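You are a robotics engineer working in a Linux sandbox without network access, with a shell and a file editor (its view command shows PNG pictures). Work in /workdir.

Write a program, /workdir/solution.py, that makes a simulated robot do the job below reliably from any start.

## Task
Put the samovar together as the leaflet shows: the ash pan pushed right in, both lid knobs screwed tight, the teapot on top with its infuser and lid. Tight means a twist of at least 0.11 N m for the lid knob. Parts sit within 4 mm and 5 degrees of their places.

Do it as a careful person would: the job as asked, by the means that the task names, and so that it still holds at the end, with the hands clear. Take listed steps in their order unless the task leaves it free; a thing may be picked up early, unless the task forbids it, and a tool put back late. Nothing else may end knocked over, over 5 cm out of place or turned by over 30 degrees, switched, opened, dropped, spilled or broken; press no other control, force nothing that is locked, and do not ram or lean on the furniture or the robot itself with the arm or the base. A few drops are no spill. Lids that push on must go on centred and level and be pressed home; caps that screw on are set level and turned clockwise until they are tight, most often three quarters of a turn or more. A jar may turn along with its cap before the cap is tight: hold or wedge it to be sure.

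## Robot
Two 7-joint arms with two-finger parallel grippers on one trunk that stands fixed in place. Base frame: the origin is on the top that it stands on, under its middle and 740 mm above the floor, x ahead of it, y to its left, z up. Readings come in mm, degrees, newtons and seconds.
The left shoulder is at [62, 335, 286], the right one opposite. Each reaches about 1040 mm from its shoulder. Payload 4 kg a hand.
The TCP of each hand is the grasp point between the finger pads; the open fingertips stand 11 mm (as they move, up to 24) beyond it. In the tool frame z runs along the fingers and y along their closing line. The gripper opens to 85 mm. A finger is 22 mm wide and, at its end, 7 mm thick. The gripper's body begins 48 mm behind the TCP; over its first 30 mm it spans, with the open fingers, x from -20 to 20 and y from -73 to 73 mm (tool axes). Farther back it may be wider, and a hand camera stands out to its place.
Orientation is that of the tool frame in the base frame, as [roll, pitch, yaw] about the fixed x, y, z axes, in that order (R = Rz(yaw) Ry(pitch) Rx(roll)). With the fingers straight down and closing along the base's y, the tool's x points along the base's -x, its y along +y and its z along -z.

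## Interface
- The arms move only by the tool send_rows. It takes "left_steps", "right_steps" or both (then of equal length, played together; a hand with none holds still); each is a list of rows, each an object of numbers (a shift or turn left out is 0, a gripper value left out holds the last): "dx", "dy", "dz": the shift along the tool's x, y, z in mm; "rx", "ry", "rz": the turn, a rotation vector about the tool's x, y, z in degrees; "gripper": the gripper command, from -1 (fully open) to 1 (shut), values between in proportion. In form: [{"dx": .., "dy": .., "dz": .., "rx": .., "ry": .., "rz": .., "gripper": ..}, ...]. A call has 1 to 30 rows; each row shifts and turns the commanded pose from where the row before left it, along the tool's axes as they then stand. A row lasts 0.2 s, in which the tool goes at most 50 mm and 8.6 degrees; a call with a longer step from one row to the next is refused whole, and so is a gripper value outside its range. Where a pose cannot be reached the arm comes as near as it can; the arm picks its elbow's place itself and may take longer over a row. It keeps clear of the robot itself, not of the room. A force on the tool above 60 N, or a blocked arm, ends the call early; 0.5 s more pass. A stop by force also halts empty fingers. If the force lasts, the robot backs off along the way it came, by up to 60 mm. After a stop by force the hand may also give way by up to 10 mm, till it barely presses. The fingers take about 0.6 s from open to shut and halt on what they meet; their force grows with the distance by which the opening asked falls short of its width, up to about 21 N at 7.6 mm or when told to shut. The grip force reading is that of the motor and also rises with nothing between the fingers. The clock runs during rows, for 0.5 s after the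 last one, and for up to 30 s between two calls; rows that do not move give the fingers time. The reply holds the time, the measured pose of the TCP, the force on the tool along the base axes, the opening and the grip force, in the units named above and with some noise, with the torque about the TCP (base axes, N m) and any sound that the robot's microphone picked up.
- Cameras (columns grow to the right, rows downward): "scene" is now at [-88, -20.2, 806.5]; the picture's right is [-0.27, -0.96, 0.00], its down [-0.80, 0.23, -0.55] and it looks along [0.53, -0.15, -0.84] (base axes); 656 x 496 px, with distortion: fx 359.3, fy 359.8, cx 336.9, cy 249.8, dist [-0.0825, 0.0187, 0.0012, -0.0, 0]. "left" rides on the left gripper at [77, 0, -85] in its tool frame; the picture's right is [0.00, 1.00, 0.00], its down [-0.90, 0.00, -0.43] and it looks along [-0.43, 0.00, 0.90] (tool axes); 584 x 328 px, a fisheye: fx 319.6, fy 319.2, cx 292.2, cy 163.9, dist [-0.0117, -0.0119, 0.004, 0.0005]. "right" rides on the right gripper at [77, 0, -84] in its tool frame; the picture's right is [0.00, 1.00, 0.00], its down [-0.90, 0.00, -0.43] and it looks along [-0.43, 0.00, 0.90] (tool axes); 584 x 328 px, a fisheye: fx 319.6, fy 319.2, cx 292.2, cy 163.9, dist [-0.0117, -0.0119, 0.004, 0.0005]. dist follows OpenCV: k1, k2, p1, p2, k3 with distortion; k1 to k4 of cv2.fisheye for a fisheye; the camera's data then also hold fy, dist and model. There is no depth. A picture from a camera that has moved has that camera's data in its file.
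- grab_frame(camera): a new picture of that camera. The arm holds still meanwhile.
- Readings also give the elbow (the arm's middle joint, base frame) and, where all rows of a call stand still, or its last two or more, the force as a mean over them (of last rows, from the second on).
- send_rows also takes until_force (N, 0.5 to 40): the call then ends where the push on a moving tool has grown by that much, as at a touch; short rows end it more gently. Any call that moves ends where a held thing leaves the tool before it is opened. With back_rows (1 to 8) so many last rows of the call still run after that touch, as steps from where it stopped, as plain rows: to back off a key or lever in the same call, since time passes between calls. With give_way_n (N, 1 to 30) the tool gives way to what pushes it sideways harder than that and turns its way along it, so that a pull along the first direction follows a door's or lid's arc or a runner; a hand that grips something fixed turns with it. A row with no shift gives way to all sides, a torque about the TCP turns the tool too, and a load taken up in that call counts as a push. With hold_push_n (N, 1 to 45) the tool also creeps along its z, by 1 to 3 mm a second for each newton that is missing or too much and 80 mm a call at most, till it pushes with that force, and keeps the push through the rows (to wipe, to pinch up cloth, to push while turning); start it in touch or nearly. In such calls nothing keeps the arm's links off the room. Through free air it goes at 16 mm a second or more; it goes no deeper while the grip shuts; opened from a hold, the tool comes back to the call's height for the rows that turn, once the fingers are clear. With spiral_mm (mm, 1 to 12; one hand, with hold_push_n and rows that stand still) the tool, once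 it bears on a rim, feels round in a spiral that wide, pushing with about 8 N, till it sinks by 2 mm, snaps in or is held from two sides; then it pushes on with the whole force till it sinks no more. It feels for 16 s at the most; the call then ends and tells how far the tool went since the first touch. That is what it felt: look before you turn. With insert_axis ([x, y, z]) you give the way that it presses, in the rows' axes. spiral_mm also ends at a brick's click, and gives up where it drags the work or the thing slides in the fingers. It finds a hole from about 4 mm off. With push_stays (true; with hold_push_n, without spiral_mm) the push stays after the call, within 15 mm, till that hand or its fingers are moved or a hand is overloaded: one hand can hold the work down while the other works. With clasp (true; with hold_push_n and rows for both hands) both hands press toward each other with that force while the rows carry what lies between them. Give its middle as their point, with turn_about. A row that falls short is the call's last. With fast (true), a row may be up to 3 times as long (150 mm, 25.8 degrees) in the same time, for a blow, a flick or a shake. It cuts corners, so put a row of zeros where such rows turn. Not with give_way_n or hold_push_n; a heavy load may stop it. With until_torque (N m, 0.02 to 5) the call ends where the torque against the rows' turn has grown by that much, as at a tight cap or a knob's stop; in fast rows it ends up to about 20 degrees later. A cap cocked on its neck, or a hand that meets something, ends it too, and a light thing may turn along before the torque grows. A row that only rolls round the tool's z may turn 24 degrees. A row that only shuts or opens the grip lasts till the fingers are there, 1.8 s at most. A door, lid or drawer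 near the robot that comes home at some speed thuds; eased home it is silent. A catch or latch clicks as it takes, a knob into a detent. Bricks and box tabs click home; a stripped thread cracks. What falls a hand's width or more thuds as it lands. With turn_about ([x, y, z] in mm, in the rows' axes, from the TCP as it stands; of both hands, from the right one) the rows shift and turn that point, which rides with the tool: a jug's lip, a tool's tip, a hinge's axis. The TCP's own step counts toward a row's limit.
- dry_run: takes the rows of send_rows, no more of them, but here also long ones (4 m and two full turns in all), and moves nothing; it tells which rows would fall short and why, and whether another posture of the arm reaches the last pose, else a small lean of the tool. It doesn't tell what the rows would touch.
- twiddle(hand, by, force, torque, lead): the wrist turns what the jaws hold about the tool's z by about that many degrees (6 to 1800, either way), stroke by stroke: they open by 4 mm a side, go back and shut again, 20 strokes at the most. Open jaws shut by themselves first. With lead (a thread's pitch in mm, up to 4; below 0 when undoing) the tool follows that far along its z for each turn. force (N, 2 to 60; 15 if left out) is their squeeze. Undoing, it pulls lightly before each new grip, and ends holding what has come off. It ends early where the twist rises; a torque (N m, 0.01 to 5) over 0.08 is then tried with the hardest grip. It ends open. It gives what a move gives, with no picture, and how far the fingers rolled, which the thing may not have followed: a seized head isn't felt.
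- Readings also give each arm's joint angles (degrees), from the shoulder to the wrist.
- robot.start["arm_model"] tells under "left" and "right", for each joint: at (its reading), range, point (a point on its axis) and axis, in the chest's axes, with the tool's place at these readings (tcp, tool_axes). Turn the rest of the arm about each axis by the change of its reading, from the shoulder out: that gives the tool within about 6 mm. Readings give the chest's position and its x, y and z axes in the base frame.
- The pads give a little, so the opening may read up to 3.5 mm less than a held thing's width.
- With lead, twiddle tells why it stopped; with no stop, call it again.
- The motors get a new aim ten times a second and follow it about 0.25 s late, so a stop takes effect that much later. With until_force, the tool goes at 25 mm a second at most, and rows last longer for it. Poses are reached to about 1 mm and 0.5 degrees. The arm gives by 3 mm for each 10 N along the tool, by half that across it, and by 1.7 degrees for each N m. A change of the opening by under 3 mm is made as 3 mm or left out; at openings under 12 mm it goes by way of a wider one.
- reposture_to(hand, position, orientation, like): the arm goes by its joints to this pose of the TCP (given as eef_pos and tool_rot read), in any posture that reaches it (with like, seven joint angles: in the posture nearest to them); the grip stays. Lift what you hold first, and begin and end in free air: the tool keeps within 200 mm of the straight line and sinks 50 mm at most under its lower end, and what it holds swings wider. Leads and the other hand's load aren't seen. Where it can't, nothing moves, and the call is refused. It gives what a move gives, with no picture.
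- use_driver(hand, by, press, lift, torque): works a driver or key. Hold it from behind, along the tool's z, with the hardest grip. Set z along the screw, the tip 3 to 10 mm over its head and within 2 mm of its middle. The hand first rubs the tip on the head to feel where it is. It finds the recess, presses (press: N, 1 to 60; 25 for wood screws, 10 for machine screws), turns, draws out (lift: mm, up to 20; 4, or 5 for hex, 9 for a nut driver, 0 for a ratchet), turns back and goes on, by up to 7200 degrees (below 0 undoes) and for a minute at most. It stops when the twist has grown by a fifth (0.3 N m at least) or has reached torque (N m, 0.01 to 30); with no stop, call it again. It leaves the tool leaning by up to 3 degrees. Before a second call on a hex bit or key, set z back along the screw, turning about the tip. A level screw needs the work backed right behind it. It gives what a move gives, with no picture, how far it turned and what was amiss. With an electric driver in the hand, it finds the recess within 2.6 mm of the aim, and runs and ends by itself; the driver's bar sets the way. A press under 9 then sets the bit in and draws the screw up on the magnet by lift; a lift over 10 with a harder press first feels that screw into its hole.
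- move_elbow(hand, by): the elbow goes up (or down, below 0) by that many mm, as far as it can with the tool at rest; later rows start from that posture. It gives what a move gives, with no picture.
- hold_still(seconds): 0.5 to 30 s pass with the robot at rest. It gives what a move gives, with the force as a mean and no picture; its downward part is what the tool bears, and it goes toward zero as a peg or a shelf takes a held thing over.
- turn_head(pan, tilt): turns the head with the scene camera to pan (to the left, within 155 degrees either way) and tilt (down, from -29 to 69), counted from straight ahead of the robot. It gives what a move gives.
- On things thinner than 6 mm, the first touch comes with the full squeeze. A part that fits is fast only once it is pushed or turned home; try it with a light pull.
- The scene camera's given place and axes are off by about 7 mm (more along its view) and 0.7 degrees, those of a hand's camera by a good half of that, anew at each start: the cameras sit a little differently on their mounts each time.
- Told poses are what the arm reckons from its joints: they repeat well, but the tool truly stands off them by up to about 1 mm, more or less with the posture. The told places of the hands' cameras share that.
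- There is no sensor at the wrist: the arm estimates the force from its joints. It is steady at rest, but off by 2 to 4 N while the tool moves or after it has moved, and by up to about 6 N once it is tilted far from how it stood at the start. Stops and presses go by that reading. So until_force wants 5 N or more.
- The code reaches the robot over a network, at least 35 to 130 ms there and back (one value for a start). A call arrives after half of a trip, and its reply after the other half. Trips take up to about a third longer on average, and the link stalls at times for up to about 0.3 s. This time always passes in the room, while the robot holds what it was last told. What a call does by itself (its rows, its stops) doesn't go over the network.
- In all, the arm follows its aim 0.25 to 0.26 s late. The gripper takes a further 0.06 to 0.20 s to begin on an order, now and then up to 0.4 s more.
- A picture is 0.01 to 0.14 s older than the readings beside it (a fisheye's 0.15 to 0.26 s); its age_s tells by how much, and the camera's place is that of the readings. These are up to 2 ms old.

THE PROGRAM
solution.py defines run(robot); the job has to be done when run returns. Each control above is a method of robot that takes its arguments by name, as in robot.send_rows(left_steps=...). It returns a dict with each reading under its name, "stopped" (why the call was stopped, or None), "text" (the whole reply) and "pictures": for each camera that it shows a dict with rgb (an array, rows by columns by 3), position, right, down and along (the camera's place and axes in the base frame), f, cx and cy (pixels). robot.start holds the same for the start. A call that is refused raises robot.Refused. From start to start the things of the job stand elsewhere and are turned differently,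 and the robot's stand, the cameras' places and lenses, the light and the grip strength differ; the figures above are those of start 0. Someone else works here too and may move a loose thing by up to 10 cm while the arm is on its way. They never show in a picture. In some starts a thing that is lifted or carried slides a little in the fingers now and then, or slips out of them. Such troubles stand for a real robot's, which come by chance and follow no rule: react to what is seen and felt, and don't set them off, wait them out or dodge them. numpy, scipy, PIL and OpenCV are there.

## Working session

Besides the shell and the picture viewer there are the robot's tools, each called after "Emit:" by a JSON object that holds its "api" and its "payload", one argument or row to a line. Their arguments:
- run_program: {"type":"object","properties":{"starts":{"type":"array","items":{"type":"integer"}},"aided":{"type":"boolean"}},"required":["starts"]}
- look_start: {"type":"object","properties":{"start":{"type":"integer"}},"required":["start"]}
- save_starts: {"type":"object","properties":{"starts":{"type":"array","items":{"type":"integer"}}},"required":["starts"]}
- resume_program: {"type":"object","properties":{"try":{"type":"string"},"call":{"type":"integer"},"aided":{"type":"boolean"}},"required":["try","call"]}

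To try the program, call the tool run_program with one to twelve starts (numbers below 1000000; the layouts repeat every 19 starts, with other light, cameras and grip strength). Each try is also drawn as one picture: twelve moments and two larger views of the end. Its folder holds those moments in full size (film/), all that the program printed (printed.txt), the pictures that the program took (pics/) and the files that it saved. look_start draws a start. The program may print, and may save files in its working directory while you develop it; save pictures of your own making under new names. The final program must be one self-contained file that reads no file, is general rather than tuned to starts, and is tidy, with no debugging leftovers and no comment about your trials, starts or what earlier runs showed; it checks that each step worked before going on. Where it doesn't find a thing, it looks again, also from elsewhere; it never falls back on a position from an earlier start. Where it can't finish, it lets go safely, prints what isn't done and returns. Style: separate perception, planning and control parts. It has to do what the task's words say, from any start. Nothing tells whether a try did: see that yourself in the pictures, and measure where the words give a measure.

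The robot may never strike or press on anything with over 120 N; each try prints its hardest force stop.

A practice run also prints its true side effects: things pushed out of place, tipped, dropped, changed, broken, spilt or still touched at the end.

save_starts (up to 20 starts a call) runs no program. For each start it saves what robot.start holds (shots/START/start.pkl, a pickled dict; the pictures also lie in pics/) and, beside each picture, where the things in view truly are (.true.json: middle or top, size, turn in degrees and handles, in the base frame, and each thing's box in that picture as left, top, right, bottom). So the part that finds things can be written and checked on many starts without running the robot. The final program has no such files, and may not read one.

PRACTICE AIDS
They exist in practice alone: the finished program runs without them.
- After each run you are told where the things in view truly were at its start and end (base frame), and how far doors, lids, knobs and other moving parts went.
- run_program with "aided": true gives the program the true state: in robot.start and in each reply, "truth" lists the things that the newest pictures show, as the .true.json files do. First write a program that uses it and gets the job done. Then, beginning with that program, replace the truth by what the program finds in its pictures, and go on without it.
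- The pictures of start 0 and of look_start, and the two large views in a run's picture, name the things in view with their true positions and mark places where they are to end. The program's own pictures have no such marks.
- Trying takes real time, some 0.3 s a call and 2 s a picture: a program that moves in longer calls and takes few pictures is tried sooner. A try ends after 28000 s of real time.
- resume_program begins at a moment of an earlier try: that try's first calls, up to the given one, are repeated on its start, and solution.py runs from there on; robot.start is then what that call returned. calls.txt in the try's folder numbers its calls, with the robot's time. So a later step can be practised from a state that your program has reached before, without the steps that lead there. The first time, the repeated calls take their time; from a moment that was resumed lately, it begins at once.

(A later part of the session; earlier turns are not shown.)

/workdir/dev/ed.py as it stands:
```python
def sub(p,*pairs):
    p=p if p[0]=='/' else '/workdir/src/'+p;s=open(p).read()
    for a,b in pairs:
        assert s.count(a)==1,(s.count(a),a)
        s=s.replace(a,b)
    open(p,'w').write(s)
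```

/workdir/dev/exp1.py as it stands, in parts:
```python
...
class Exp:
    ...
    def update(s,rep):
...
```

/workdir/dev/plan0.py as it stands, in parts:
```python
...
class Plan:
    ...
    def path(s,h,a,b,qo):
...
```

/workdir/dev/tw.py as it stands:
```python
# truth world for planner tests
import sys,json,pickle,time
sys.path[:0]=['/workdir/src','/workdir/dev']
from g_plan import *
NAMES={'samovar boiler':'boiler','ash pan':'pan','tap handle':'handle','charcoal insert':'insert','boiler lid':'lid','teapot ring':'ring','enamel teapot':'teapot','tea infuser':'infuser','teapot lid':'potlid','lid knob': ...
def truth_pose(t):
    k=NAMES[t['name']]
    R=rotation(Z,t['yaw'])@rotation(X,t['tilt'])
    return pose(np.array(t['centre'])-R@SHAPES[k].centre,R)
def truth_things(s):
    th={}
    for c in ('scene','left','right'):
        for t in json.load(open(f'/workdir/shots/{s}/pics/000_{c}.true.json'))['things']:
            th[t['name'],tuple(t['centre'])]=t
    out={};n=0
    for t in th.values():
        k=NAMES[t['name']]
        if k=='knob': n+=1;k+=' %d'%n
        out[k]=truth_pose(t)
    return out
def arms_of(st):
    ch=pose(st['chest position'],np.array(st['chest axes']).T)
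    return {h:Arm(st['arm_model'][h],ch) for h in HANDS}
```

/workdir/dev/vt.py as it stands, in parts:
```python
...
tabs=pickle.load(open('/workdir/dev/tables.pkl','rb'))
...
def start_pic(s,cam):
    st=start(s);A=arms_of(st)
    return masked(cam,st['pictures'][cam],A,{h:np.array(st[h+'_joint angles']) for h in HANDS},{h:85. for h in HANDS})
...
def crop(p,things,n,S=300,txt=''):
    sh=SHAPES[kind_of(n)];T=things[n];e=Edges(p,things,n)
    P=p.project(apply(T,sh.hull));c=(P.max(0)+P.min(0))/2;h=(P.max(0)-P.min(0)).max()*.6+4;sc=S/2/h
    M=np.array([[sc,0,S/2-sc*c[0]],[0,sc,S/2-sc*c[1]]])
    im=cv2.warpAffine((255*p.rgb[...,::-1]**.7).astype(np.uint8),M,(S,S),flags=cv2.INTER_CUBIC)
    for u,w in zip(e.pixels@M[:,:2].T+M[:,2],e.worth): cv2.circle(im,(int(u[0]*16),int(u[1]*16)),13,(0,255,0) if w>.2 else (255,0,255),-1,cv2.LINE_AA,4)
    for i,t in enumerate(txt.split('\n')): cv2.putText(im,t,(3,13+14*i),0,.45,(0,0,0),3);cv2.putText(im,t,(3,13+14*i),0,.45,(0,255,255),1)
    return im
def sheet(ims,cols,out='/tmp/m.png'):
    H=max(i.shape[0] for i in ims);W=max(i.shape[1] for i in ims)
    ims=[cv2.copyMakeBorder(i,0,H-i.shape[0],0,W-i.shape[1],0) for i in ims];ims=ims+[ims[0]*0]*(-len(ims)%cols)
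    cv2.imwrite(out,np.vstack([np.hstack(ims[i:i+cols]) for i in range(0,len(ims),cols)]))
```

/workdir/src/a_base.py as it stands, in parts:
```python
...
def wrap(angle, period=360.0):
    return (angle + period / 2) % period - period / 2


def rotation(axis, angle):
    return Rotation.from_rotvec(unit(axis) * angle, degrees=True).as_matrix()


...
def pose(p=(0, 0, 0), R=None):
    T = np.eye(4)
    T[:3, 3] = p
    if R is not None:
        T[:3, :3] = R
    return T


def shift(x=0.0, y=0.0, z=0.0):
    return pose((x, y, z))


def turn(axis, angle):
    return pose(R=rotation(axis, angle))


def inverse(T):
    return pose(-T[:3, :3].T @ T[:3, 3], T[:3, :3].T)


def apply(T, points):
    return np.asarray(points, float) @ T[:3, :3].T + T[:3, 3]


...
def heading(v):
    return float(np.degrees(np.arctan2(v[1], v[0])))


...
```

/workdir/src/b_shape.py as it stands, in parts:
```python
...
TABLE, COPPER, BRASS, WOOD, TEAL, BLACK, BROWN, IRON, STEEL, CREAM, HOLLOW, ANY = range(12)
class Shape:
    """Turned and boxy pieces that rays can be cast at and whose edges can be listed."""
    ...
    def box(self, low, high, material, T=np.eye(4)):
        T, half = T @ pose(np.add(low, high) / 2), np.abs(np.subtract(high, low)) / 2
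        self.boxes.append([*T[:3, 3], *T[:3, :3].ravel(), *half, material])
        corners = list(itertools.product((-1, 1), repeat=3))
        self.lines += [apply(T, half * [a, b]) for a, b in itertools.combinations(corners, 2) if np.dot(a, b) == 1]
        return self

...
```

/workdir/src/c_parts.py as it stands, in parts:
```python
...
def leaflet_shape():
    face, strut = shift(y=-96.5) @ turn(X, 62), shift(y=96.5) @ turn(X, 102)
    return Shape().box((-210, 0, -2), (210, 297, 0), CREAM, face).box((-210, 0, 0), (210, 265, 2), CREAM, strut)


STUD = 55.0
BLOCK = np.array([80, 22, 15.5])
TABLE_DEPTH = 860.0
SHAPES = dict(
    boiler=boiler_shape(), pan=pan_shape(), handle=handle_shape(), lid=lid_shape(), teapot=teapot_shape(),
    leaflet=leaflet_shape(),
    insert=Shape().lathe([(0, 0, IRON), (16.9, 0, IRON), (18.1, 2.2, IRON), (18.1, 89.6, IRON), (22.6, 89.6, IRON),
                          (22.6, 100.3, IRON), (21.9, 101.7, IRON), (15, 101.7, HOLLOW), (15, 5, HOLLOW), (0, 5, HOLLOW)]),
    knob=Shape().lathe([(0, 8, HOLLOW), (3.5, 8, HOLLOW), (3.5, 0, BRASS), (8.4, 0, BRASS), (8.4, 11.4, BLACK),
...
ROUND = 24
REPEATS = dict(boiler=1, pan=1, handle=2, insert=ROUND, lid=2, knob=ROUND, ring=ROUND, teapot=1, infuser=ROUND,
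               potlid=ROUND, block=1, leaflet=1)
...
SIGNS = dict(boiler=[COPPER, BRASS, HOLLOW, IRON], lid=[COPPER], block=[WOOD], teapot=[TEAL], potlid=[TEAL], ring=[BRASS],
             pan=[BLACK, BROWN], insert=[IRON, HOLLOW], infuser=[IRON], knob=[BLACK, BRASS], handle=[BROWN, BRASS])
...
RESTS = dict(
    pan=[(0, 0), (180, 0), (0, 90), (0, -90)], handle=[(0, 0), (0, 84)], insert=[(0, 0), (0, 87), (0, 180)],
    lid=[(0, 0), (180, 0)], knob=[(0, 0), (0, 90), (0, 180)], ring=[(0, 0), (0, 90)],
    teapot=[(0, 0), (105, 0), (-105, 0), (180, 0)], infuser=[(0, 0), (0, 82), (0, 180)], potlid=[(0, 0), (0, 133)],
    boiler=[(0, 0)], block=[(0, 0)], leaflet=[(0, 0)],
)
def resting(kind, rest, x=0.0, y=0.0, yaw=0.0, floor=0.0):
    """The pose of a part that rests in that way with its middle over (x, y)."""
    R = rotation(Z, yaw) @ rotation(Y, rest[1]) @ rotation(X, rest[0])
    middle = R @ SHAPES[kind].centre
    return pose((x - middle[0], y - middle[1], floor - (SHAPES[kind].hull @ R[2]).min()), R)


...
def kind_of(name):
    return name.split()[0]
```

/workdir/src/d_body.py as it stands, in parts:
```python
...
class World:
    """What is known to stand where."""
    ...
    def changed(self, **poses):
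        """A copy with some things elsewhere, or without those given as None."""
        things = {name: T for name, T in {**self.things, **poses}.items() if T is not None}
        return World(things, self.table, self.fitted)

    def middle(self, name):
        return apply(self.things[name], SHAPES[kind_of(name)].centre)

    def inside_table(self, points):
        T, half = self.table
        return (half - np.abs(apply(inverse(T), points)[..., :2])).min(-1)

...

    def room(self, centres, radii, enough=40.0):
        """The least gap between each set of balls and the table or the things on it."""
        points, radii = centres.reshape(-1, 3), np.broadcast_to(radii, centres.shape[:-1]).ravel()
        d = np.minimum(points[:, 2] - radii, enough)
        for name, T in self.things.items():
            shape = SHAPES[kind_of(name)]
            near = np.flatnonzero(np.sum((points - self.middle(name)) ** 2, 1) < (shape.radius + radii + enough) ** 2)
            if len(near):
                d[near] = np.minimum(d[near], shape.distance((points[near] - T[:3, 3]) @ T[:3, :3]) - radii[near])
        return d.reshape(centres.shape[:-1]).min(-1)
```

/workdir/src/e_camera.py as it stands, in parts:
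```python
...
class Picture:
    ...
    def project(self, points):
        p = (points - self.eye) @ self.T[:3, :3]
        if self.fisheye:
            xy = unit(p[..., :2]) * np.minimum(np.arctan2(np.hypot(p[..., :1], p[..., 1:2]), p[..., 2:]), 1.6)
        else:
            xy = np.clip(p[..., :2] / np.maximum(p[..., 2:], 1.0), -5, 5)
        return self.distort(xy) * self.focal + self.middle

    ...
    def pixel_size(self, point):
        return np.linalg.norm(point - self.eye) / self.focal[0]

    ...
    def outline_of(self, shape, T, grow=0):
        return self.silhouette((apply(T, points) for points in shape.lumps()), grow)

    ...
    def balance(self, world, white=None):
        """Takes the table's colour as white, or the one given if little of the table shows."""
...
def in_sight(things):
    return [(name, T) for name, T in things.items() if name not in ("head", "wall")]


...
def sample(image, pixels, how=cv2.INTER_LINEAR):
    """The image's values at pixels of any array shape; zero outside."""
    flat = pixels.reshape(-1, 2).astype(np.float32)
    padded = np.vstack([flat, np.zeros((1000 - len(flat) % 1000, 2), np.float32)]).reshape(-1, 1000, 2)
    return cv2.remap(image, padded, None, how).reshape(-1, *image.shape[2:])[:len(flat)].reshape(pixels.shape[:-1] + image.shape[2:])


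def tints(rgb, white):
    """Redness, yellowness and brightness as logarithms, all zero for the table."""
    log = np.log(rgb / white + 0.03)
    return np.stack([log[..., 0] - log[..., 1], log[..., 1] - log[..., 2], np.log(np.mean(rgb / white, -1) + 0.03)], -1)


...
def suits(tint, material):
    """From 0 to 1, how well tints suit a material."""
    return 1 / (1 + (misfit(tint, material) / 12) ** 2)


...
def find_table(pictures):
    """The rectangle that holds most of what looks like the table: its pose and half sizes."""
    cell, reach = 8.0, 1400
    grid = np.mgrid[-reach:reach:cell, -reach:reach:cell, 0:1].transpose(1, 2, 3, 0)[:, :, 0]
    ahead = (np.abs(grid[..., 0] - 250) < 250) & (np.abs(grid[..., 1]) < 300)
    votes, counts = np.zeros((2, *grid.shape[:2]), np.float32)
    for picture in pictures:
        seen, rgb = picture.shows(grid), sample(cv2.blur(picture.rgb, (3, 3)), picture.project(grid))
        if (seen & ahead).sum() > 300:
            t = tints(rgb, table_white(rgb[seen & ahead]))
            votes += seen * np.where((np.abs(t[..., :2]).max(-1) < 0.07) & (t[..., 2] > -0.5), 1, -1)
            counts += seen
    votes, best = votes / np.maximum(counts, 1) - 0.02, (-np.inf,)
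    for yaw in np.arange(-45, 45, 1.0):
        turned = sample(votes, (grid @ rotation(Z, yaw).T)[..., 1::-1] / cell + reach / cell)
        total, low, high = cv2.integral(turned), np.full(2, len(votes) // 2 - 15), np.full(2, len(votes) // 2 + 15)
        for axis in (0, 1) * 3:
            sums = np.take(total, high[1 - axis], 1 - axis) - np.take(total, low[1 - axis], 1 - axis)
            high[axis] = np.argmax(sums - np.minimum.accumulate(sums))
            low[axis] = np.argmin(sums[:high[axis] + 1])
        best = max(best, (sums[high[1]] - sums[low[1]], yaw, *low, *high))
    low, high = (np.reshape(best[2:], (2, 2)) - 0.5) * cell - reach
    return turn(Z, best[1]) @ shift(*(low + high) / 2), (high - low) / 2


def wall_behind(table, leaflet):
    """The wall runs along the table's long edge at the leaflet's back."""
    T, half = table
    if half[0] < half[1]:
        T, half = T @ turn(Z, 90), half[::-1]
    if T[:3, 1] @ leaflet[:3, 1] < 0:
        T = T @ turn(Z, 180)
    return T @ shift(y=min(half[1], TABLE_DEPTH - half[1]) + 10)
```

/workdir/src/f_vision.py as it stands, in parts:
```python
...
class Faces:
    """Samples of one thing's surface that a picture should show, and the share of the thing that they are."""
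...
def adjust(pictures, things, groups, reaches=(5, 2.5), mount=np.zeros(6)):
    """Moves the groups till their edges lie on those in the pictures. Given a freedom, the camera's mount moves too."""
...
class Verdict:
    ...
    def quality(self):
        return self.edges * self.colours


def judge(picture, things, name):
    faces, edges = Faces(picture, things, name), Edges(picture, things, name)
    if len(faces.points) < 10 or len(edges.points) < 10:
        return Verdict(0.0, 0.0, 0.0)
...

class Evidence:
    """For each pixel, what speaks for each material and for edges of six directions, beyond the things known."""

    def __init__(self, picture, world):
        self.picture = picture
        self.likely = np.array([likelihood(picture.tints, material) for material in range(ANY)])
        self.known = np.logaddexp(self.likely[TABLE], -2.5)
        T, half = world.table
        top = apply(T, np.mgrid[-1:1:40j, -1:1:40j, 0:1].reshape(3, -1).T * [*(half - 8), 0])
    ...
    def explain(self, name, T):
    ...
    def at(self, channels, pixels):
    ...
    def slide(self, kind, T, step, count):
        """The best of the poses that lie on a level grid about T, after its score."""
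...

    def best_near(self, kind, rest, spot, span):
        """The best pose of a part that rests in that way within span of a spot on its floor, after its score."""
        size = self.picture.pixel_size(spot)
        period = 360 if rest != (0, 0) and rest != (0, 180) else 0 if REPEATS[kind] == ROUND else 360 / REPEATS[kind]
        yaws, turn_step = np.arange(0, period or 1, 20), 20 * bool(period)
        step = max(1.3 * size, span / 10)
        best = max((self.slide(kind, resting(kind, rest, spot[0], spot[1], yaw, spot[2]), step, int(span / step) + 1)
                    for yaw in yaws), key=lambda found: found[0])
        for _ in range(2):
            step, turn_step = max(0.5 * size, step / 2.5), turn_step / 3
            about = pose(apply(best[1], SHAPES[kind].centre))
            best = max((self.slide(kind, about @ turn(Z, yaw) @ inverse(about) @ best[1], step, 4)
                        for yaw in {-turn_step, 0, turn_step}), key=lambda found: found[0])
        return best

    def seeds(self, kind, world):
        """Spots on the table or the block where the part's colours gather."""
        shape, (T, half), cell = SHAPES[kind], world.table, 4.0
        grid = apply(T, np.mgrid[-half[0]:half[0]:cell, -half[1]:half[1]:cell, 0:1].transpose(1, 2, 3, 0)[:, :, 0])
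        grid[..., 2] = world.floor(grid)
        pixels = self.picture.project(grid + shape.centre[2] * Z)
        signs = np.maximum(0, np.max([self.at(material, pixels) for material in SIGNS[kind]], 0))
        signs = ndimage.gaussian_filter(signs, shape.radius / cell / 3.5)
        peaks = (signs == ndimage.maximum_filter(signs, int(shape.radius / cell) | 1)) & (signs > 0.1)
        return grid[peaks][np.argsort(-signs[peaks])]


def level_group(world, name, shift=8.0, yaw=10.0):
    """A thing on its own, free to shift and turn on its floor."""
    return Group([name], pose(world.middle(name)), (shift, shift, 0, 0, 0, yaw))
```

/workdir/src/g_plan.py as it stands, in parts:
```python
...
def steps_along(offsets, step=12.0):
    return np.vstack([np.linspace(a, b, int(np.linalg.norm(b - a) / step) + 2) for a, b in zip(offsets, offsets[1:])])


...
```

View /tmp/m.png

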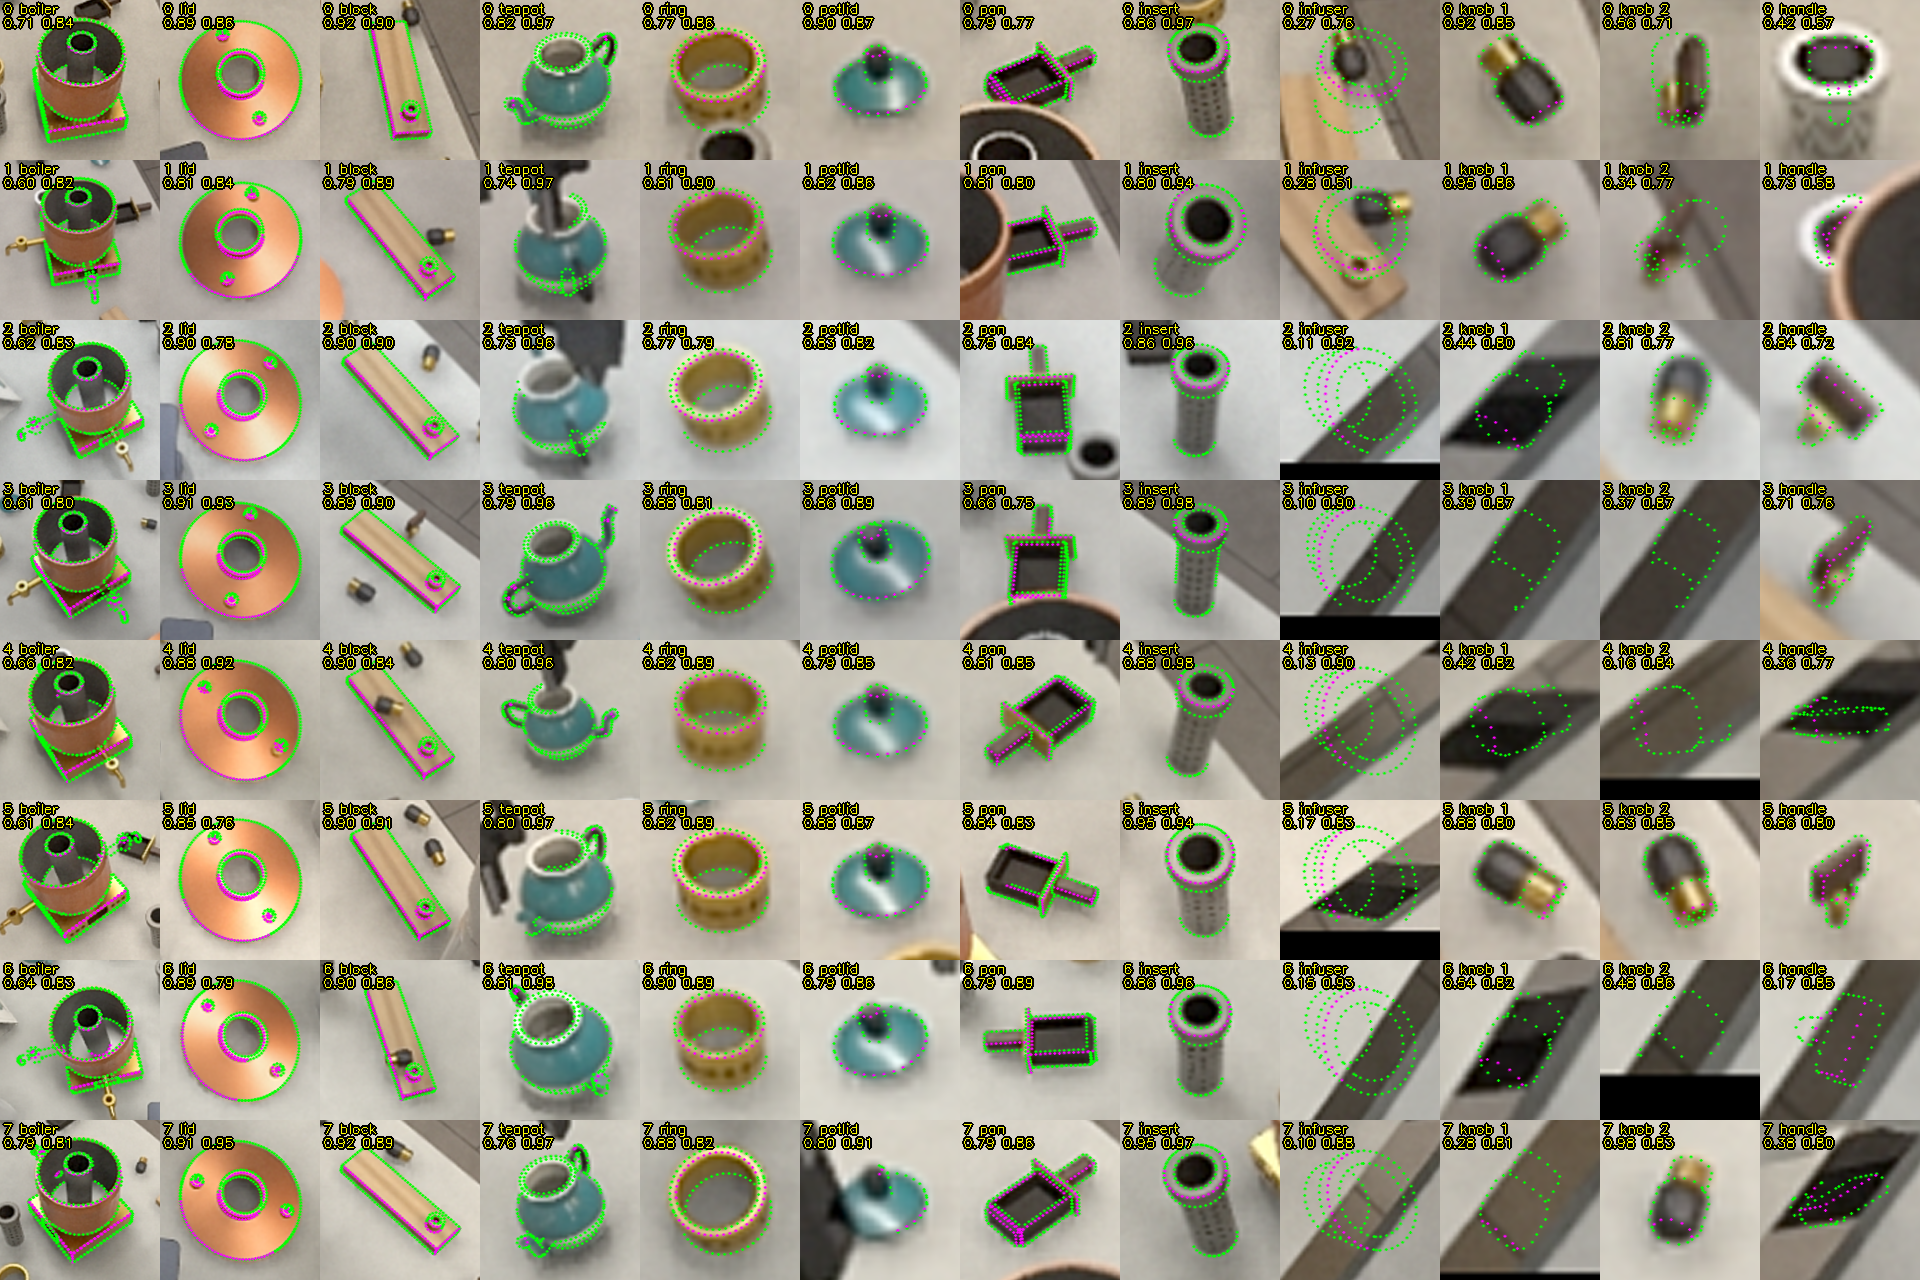

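```bash
cd /workdir && PYTHONPATH=dev python3 - <<'E'
from ed import sub
sub('e_camera.py',('''    votes, best = votes / np.maximum(counts, 1) - 0.02, (-np.inf,)
''','''    patches = ndimage.label(ndimage.binary_opening(votes > 0))[0]
    votes[(votes > 0) & ~np.isin(patches, patches[ahead & (patches > 0)])] = 0
    votes, best = votes / np.maximum(counts, 1) - 0.02, (-np.inf,)
'''))
s=open('src/f_vision.py').read()
i=s.index('    def best_near');j=s.index('    def seeds')
s=s[:i]+'''    def best_near(self, kind, rest, spot, span):
        """The best pose of a part that rests in that way within span of a spot on its floor, after its score."""
        shape, size, upright = SHAPES[kind], self.picture.pixel_size(spot), rest[0] % 180 == rest[1] % 180 == 0
        period = 360 if not upright else 0 if REPEATS[kind] == ROUND else 360 / REPEATS[kind]
        step, bulky = max(1.3 * size, span / 10), upright and kind in ("boiler", "lid", "teapot")
        rounds = [(np.arange(0, period, 60 if bulky else 20), step, int(span / step) + 1), ([-7, 0, 7], step / 2.5, 4)]
        rounds += [(np.arange(0, period, 10), step / 6, 1)] * bulky + [([-3, 0, 3], step / 6, 3)]
        score, T = 0.0, resting(kind, rest, spot[0], spot[1], 0, spot[2])
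        for yaws, step, count in rounds:
            about = pose(T[:3, 3] if bulky else apply(T, shape.centre))
            tries = [self.slide(kind, about @ turn(Z, yaw) @ inverse(about) @ T, step, count) for yaw in (yaws if period else [0])]
            score, T = max(tries, key=lambda found: found[0])
            if score < 0:
                break
        return score, T

'''+s[j:]
s=s.replace('''        signs = np.maximum(0, np.max([self.at(material, pixels) for material in SIGNS[kind]], 0))
        signs = ndimage.gaussian_filter(signs, shape.radius / cell / 3.5)
        peaks = (signs == ndimage.maximum_filter(signs, int(shape.radius / cell) | 1)) & (signs > 0.1)
''','''        signs = np.maximum(0, np.max([self.at(material, pixels) for material in SIGNS[kind]], 0))
        signs = ndimage.gaussian_filter(signs, shape.radius / cell / 3.5)
        peaks = (signs == ndimage.maximum_filter(signs, int(1.5 * shape.radius / cell) | 1)) & (signs > 0.07)
''')
s+='''

def discover(picture, world, names, toppled=False):
    """Looks all over the table for these things, and returns the poses of those that it finds."""
    evidence, found, world = Evidence(picture, world), {}, world.changed()

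    def candidates(name):
        kind = kind_of(name)
        for spot in evidence.seeds(kind, world)[:SEEDS.get(kind, 3)]:
            for rest in RESTS[kind][:None if toppled or kind == "knob" else 1]:
                score, T = evidence.best_near(kind, rest, spot, SHAPES[kind].radius * 0.6 + 6)
                if score > 0:
                    there = world.changed(**{name: T})
                    things = adjust([picture], there.things, [level_group(there, name)], (3, 2))
                    verdict = judge(picture, things, name)
                    if verdict.found and world.has_place(name, things[name]):
                        yield score * verdict.quality ** 2, name, things[name]

    for batch in (["boiler"], ["lid", "block", "teapot"], ["ring", "potlid", "pan", "insert"], ["infuser", "knob", "handle"]):
        for _ in range(2):
            wanted = {kind_of(name): name for name in reversed(names) if kind_of(name) in batch and name not in found}
            offers = sorted((offer for name in wanted.values() for offer in candidates(name)), key=lambda offer: -offer[0])
            for _, name, T in offers:
                if name not in found and world.has_place(name, T):
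                    found[name] = world.things[name] = T
                    evidence.explain(name, T)
            if not offers:
                break
    return found


def find_leaflet(pictures, world):
    """The pose at which the drawings on the leaflet's face match best, after the share of them that do."""
    drawings = [(x + dx, y + dy) for x in (-147, -49, 49, 147) for y in (45, 135, 222) for dx in (-9, 9) for dy in (-14, 6)]
    drawings += [(x, 284) for x in range(-185, -70, 20)]
    paper = [(x + dx, y + dy) for x in (-98, 0, 98) for y in (45, 135, 222) for dx in (-9, 9) for dy in (-14, 6)]
    paper += [(x, y + dy) for x in (-194, 194) for y in (45, 135, 222) for dy in (-14, 6)] + [(x, 284) for x in range(0, 200, 35)]
    marks = apply(LEAFLET_FACE, np.c_[drawings + paper, np.zeros(len(drawings + paper))])
    inks = [cv2.GaussianBlur((1 - 2 * suits(2 * (p.tints - [0, 0, 0.1]) * [1, 1, 0.7], TABLE)) * p.open, (0, 0), 1.2) for p in pictures]

    def match(spots, yaw):
        points = spots[:, None] + marks @ rotation(Z, yaw).T
        facing = [(picture.eye - points[:, 0]) @ rotation(Z, yaw) @ LEAFLET_FACE[:3, 2] > 0 for picture in pictures]
        ink = np.array([sample(ink, picture.project(points)) * front[:, None] for picture, ink, front in zip(pictures, inks, facing)])
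        on, off = np.maximum(0, ink[..., :len(drawings)].mean(2) + 0.1), np.maximum(0, -ink[..., len(drawings):].mean(2))
        score = np.sqrt(on * off).sum(0)
        return score.max(), yaw, *spots[score.argmax()]

    T, half = world.table
    spots = apply(T, np.mgrid[60 - half[0]:half[0] - 60:16, 60 - half[1]:half[1] - 60:16, 0:1].reshape(3, -1).T)
    best = max(match(spots, yaw) for yaw in range(0, 360, 8))
    spots = np.mgrid[-24:25:4, -24:25:4, 0:1].reshape(3, -1).T + best[2:]
    best = max(match(spots, best[1] + yaw) for yaw in range(-8, 9))
    return best[0], pose(best[2:], rotation(Z, best[1]))
'''
s=s.replace('''        return self.edges * self.colours
''','''        return self.edges * self.colours

    @property
    def found(self):
        return self.share > 0.35 and self.quality > 0.5 + 0.15 * (1 - self.share)
''')
s=s.replace('class Evidence:','SEEDS = dict(boiler=2, lid=2, infuser=8, knob=5, handle=5)\n\n\nclass Evidence:')
open('src/f_vision.py','w').write(s)
sub('d_body.py',('''    def room(self, centres''','''    def has_place(self, name, T):
        """Whether a thing at that pose would stand on the table and clear of the others."""
        shape = SHAPES[kind_of(name)]
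        points = apply(T, np.vstack([shape.skin, shape.centre]))
        return self.inside_table(points[-1]) > -10 and self.changed(**{name: None}).room(points[None], 0.0)[0] > -6

    def room(self, centres'''))
sub('c_parts.py',('''    face, strut = shift(y=-96.5) @ turn(X, 62), shift(y=96.5) @ turn(X, 102)
    return Shape().box((-210, 0, -2), (210, 297, 0), CREAM, face).box((-210, 0, 0), (210, 265, 2), CREAM, strut)
''','''    """The leaflet and its strut, with a margin."""
    s = Shape().box((-222, 0, -8), (222, 309, 10), CREAM, LEAFLET_FACE)
    return s.box((-222, 0, -10), (222, 272, 8), CREAM, shift(y=96.5) @ turn(X, 102))
'''),('STUD = 55.0\n','STUD = 55.0\nLEAFLET_FACE = shift(y=-96.5) @ turn(X, 62)\n'))
E
cat > /tmp/t2.py <<'E'
import sys;sys.path[:0]=['/workdir/src','/workdir/dev']
from vt import *
ims=[];out={}
for s in range(19):
    P=[start_pic(s,c) for c in ('scene','left','right')];w=World();w.table=out[s]=find_table(P[:1]);th=truth_things(s)
    for p in P: p.balance(w)
    t=time.time();sc,T=find_leaflet(P[:1],w);t1=time.time();sc2,T2=find_leaflet(P,w);D=inverse(th['leaflet'])@T;D2=inverse(th['leaflet'])@T2
    print(s,w.table[1]*2,'%.1f %.1f'%(t1-t,time.time()-t1),'%.2f'%sc,D[:2,3].round(),round(heading(D[:3,0])),'| %.2f'%sc2,D2[:2,3].round(),round(heading(D2[:3,0])))
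    p=P[0];im=(255*p.rgb[...,::-1]).astype(np.uint8).copy();Tt,half=w.table
    c=np.array([[1,1,0],[1,-1,0],[-1,-1,0],[-1,1,0],[1,1,0]])*[*half,0]
    cv2.polylines(im,[p.project(apply(Tt,steps_along(c,30))).astype(np.int32)],True,(0,255,0),2)
    cv2.drawContours(im,cv2.findContours(p.outline_of(SHAPES['leaflet'],T),0,2)[0],-1,(0,0,255),2)
    ims.append(cv2.resize(im,None,fx=.55,fy=.55,interpolation=cv2.INTER_AREA))
sheet(ims,5);pickle.dump(out,open('dev/tables.pkl','wb'))
E
python3 /tmp/t2.py
```

```text
0 [1296.  856.] 2.9 9.2 0.39 [-437. -301.] -125 | 0.44 [-530. -362.] -104
1 [1288.  816.] 2.6 8.6 0.47 [-610. -266.] 83 | 0.95 [ -4. -11.] 0
2 [1312.  880.] 3.8 10.9 0.43 [-562. -106.] 20 | 0.54 [-418. -250.] 105
3 [ 872. 1312.] 4.1 9.2 0.37 [-519. -139.] -2 | 0.56 [-311. -197.] 10
4 [1304.  864.] 3.5 10.9 0.35 [-574. -170.] 22 | 0.72 [106.   2.] -1
5 [1304.  848.] 3.4 9.2 0.66 [-5.  0.] 1 | 0.93 [-93.   5.] -1
6 [1296.  864.] 3.4 10.2 0.57 [-5. -6.] -1 | 1.05 [-5. -6.] 0
7 [ 856. 1288.] 3.7 10.5 0.42 [-623.  -96.] 17 | 0.70 [-104.    6.] 0
8 [1280.  856.] 3.2 10.4 0.58 [-13.   7.] 0 | 0.73 [1. 9.] -1
9 [1304.  856.] 3.6 9.5 0.58 [-91.  -2.] -1 | 0.95 [-96.  -3.] -1
10 [ 856. 1296.] 4.5 10.5 0.37 [-685. -208.] -51 | 0.60 [-671. -216.] -59
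11 [1320.  864.] 3.4 9.9 0.46 [-512. -506.] 72 | 0.57 [-406. -623.] 128
12 [1304.  856.] 2.8 9.5 0.42 [-703. -220.] 46 | 0.85 [-95.  -2.] -1
13 [1504.  896.] 4.1 12.5 0.62 [14. 10.] 0 | 0.77 [-274. -372.] 74
14 [ 856. 1288.] 3.0 9.2 0.42 [-526. -331.] -40 | 0.56 [-150. -444.] 160
15 [1200.  856.] 2.9 8.3 0.46 [-500. -171.] 41 | 0.56 [104.  -0.] -1
16 [1352.  888.] 3.4 10.6 0.48 [-634. -276.] -30 | 0.72 [-562. -333.] 44
17 [1312.  864.] 3.3 10.8 0.41 [-643. -299.] -52 | 0.46 [-247. -149.] -72
18 [1312.  864.] 2.9 10.5 0.38 [ 154. -114.] 165 | 0.74 [10.  3.] 0
```

View /tmp/m.png

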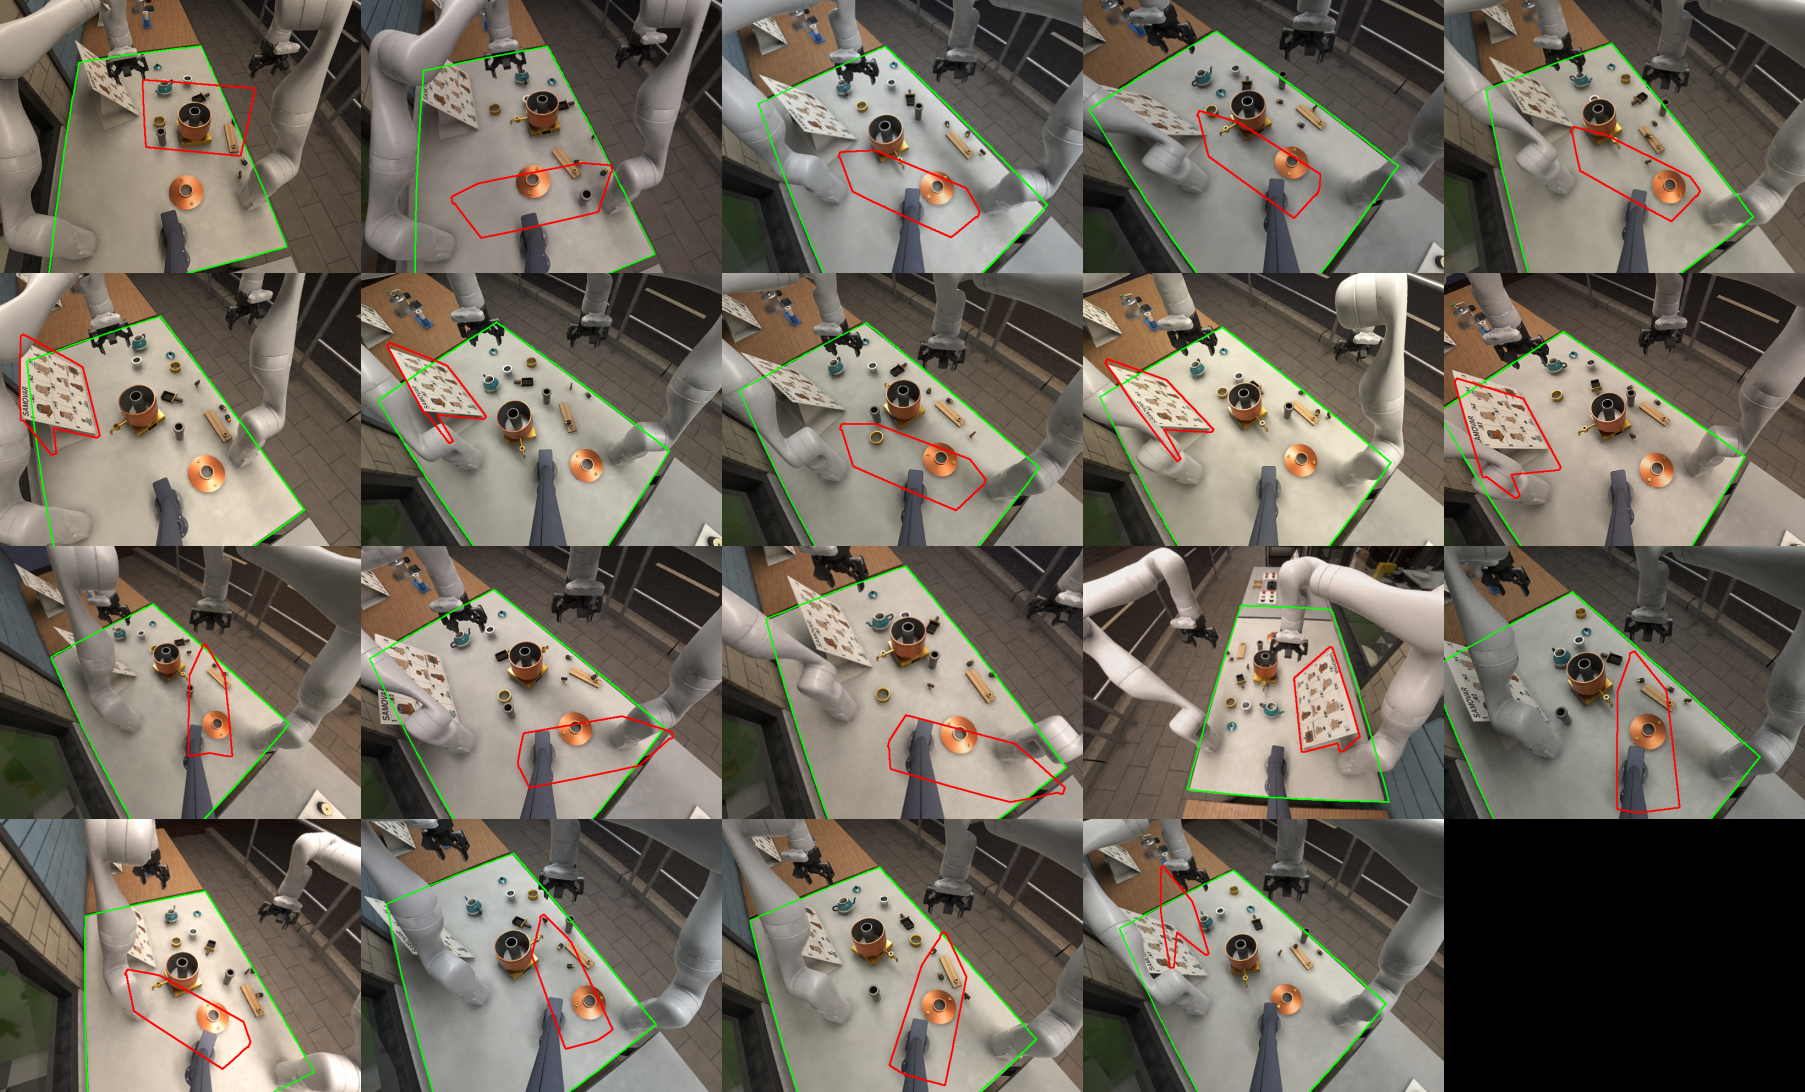

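```bash
cd /workdir && PYTHONPATH=dev python3 - <<'E'
from ed import sub
s=open('src/f_vision.py').read()
s=s[:s.index('def find_leaflet')]+'''def find_leaflet(pictures, world):
    """Where the leaflet's rows of drawings match best: how many of the twelve do, and its pose."""
    panels = np.array([(x, y, 0) for y in (220, 131, 40) for x in (-147, -49, 49, 147)])
    hues = np.array([1, 1, 1, 1, 1, 1, 1, 1, -1, -1, 1, 1])
    marks = apply(LEAFLET_FACE, panels[:, None] + [(-8, -8, 0), (8, -8, 0), (0, 8, 0), (-44, 0, 0), (44, 0, 0)])
    layers = []
    for picture in pictures:
        shown = picture.open & ~np.any([picture.outline_of(SHAPES[kind_of(name)], T, 2) for name, T in in_sight(world.things)
                                        if name != "leaflet"], 0)
        layers.append(np.dstack([picture.tints[..., 0], suits(picture.tints, CREAM), shown]).astype(np.float32))

    def match(spots, R):
        scores = []
        for picture, layer in zip(pictures, layers):
            red, paper, shown = np.moveaxis(sample(layer, picture.project(spots[:, None, None] + marks @ R.T)), -1, 0)
            ink = np.clip(hues * (red[..., :3].mean(-1) - red[..., 3:].mean(-1)) / (0.09 + 0.04 * hues), 0, 1)
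            facing = (picture.eye - spots - R @ LEAFLET_FACE[:3, 3]) @ R @ LEAFLET_FACE[:3, 2] > 30
            scores.append((1.5 * ink * paper[..., 3:].min(-1) - 0.5) * shown.min(-1) * facing[:, None])
        total = np.sum(scores, (0, 2))
        return total.max(), np.max(scores, 0)[total.argmax()].sum(), pose(spots[total.argmax()], R)

    T, half = world.table
    back = np.mgrid[100 - half[0]:half[0] - 100:16, 0:half[1] - 60:16, 0:1].reshape(3, -1).T
    best = max((match(apply(T, back * side), T[:3, :3] @ rotation(Z, 90 - 90 * side + yaw))
                for side in (1, -1) for yaw in range(-42, 43, 6)), key=lambda found: found[0])[2]
    near = np.mgrid[-20:21:4, -20:21:4, 0:1].reshape(3, -1).T + best[:3, 3]
    return max((match(near, best[:3, :3] @ rotation(Z, yaw)) for yaw in range(-6, 7)), key=lambda found: found[0])[1:]
'''
open('src/f_vision.py','w').write(s)
sub('e_camera.py',('''    return turn(Z, best[1]) @ shift(*(low + high) / 2), (high - low) / 2
''','''    T, half = turn(Z, best[1]) @ shift(*(low + high) / 2), (high - low) / 2
    return (T, half) if half[0] > half[1] else (T @ turn(Z, 90), half[::-1])
'''),('''    if half[0] < half[1]:
        T, half = T @ turn(Z, 90), half[::-1]
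''',''),('its pose and half sizes."""','its pose, with x lengthwise, and half sizes."""'))
E
python3 /tmp/t2.py
```

```text
0 [1296.  856.] 0.6 1.7 3.48 [-4. -9.] 0 | 6.65 [-4. -9.] 0
1 [1288.  816.] 0.5 1.8 7.54 [ 8. -7.] 0 | 8.49 [ -5. -15.] 0
2 [1312.  880.] 0.5 2.1 5.35 [  6. -11.] 0 | 8.52 [  6. -11.] 0
3 [1312.  872.] 0.5 1.9 5.84 [  6. -19.] -3 | 8.76 [  3. -21.] -5
4 [1304.  864.] 0.6 2.3 6.33 [17.  6.] 0 | 8.52 [7. 3.] 0
5 [1304.  848.] 0.8 2.0 10.70 [-1.  5.] 1 | 10.76 [3. 9.] 1
6 [1296.  864.] 0.6 2.2 8.91 [ 0. -5.] 0 | 9.52 [-10. -12.] 0
7 [1288.  856.] 0.5 2.1 3.46 [-19.  59.] 19 | 7.34 [-4.  5.] 1
8 [1280.  856.] 0.6 2.0 8.69 [-9.  7.] 1 | 9.29 [12. 12.] -5
9 [1304.  856.] 0.5 1.8 9.65 [  3. -12.] 0 | 10.90 [ -0. -10.] 1
10 [1296.  856.] 0.5 1.8 2.17 [-851. -182.] -175 | 5.54 [-1. -7.] 0
11 [1320.  864.] 0.6 2.0 5.50 [28. -6.] 2 | 5.40 [28.  4.] -2
12 [1304.  856.] 0.6 1.7 8.13 [ 4. -8.] 1 | 10.05 [ 4. -2.] 1
13 [1504.  896.] 0.6 2.3 9.29 [22.  5.] 0 | 10.40 [14.  2.] 1
14 [1288.  856.] 0.6 1.8 2.48 [-614. -309.] 135 | 3.48 [-614. -309.] 135
15 [1200.  856.] 0.4 1.6 2.97 [-505. -171.] -141 | 6.45 [7. 9.] -2
16 [1352.  888.] 0.8 2.1 2.90 [-658. -303.] 126 | 2.82 [ 6. -7.] 7
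17 [1312.  864.] 0.5 1.8 1.48 [-735. -237.] 150 | 6.06 [3. 1.] 0
18 [1312.  864.] 0.7 1.9 5.60 [15.  4.] 1 | 6.75 [6. 1.] 0
```

```bash
cd /workdir && cat > /tmp/t3.py <<'E'
import sys;sys.path[:0]=['/workdir/src','/workdir/dev']
from vt import *
ims=[];cam=sys.argv[1]
ALL=['boiler','block']+[s.name for s in SEATS]
for s in map(int,sys.argv[2:]):
    p=start_pic(s,cam);w=World();w.table=tabs[s];th=truth_things(s);w.things['leaflet']=th['leaflet']
    t=time.time();p.balance(w);f=discover(p,w,ALL);t=time.time()-t;w.things.update(f);txt=''
    for n in f:
        k=kind_of(n);v=judge(p,w.things,n)
        m=min((m for m in th if kind_of(m)==k),key=lambda m:np.linalg.norm(apply(th[m],SHAPES[k].centre)-w.middle(n)),default=None)
        d=np.linalg.norm(apply(th[m],SHAPES[k].centre)-w.middle(n)) if m else 999
        yaw=wrap(heading(f[n][:3,0])-heading(th[m][:3,0]),360/REPEATS[k]) if m and REPEATS[k]<ROUND else 0
        bad=d>(40 if cam=='scene' else 15) or abs(yaw)>10
        if bad: txt+=' BAD %s %.0f %.0f q%.2f'%(n,d,yaw,v.quality)
        if bad or v.quality<.56: ims.append(crop(p,w.things,n,160,'%d %s %s\n%.2f %.2f %.2f'%(s,n,'BAD'*int(bad),v.share,v.edges,v.colours)))
    for n in th:
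        if n!='leaflet' and sum(kind_of(m)==kind_of(n) for m in f)<sum(kind_of(m)==kind_of(n) for m in th) and n not in f:
            sh=Faces(p,th,n).share
            if sh>.4: txt+=' miss %s %.1f'%(n,sh);ims.append(crop(p,th,n,160,'%d %s MISS'%(s,n)))
    print(s,'%.1fs'%t,len(f),txt,flush=True)
sheet(ims,12,'/tmp/m_%s.png'%cam)
E
export OMP_NUM_THREADS=1 OPENBLAS_NUM_THREADS=1; python3 /tmp/t3.py scene $(seq 0 18) > /tmp/o1 & python3 /tmp/t3.py left $(seq 0 18) > /tmp/o2; wait; cat /tmp/o1 /tmp/o2
```

```text
0 6.7s 12 
1 6.6s 10  BAD knob 2 131 0 q0.53 miss insert 1.0
2 6.4s 11  BAD boiler 91 180 q0.59 BAD teapot 19 179 q0.71 miss infuser 1.0
3 7.7s 10  miss pan 0.8 miss infuser 1.0
4 6.1s 12 
5 6.7s 12 
6 6.5s 12 
7 7.2s 11  miss infuser 1.0
8 8.0s 11  miss infuser 1.0
9 6.6s 12 
10 6.2s 12 
11 6.2s 12 
12 6.8s 12 
13 6.7s 10  BAD block 999 0 q0.63 miss infuser 1.0
14 5.9s 7  miss boiler 1.0 miss handle 1.0 miss infuser 1.0 miss knob 1 1.0 miss knob 2 1.0
15 6.3s 11  BAD infuser 479 0 q0.59 miss lid 1.0
16 6.0s 11  BAD boiler 73 92 q0.56 BAD teapot 44 -0 q0.75 BAD potlid 49 0 q0.71 miss infuser 1.0
17 5.7s 12 
18 7.0s 12  BAD block 13 179 q0.84 BAD teapot 11 -171 q0.71
0 6.4s 4  BAD boiler 82 -180 q0.58 miss ring 1.0
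1 8.3s 2  miss boiler 1.0 miss infuser 1.0
2 8.7s 6  miss knob 1 1.0 miss knob 2 1.0
3 7.1s 9  miss ring 1.0 miss infuser 1.0
4 9.0s 7  miss boiler 0.8 miss knob 1 1.0 miss knob 2 1.0
5 6.5s 5  miss infuser 1.0
6 5.3s 9  miss knob 2 1.0
7 4.7s 6  miss knob 2 1.0
8 6.3s 10  BAD handle 13 10 q0.76 miss ring 1.0
9 6.1s 10 
10 7.6s 6  BAD boiler 65 -92 q0.57 miss handle 0.5 miss knob 2 0.5
11 8.5s 6  BAD potlid 16 0 q0.75
12 7.0s 8  miss infuser 1.0
13 7.0s 9  BAD boiler 88 -179 q0.69 BAD block 999 0 q0.62
14 7.3s 5  miss knob 2 1.0
15 5.6s 7  BAD block 51 0 q0.76 miss ring 1.0 miss knob 2 1.0
16 6.6s 5  miss handle 1.0 miss ring 0.8 miss infuser 1.0 miss knob 2 1.0
17 5.1s 5 
18 7.5s 6 
```

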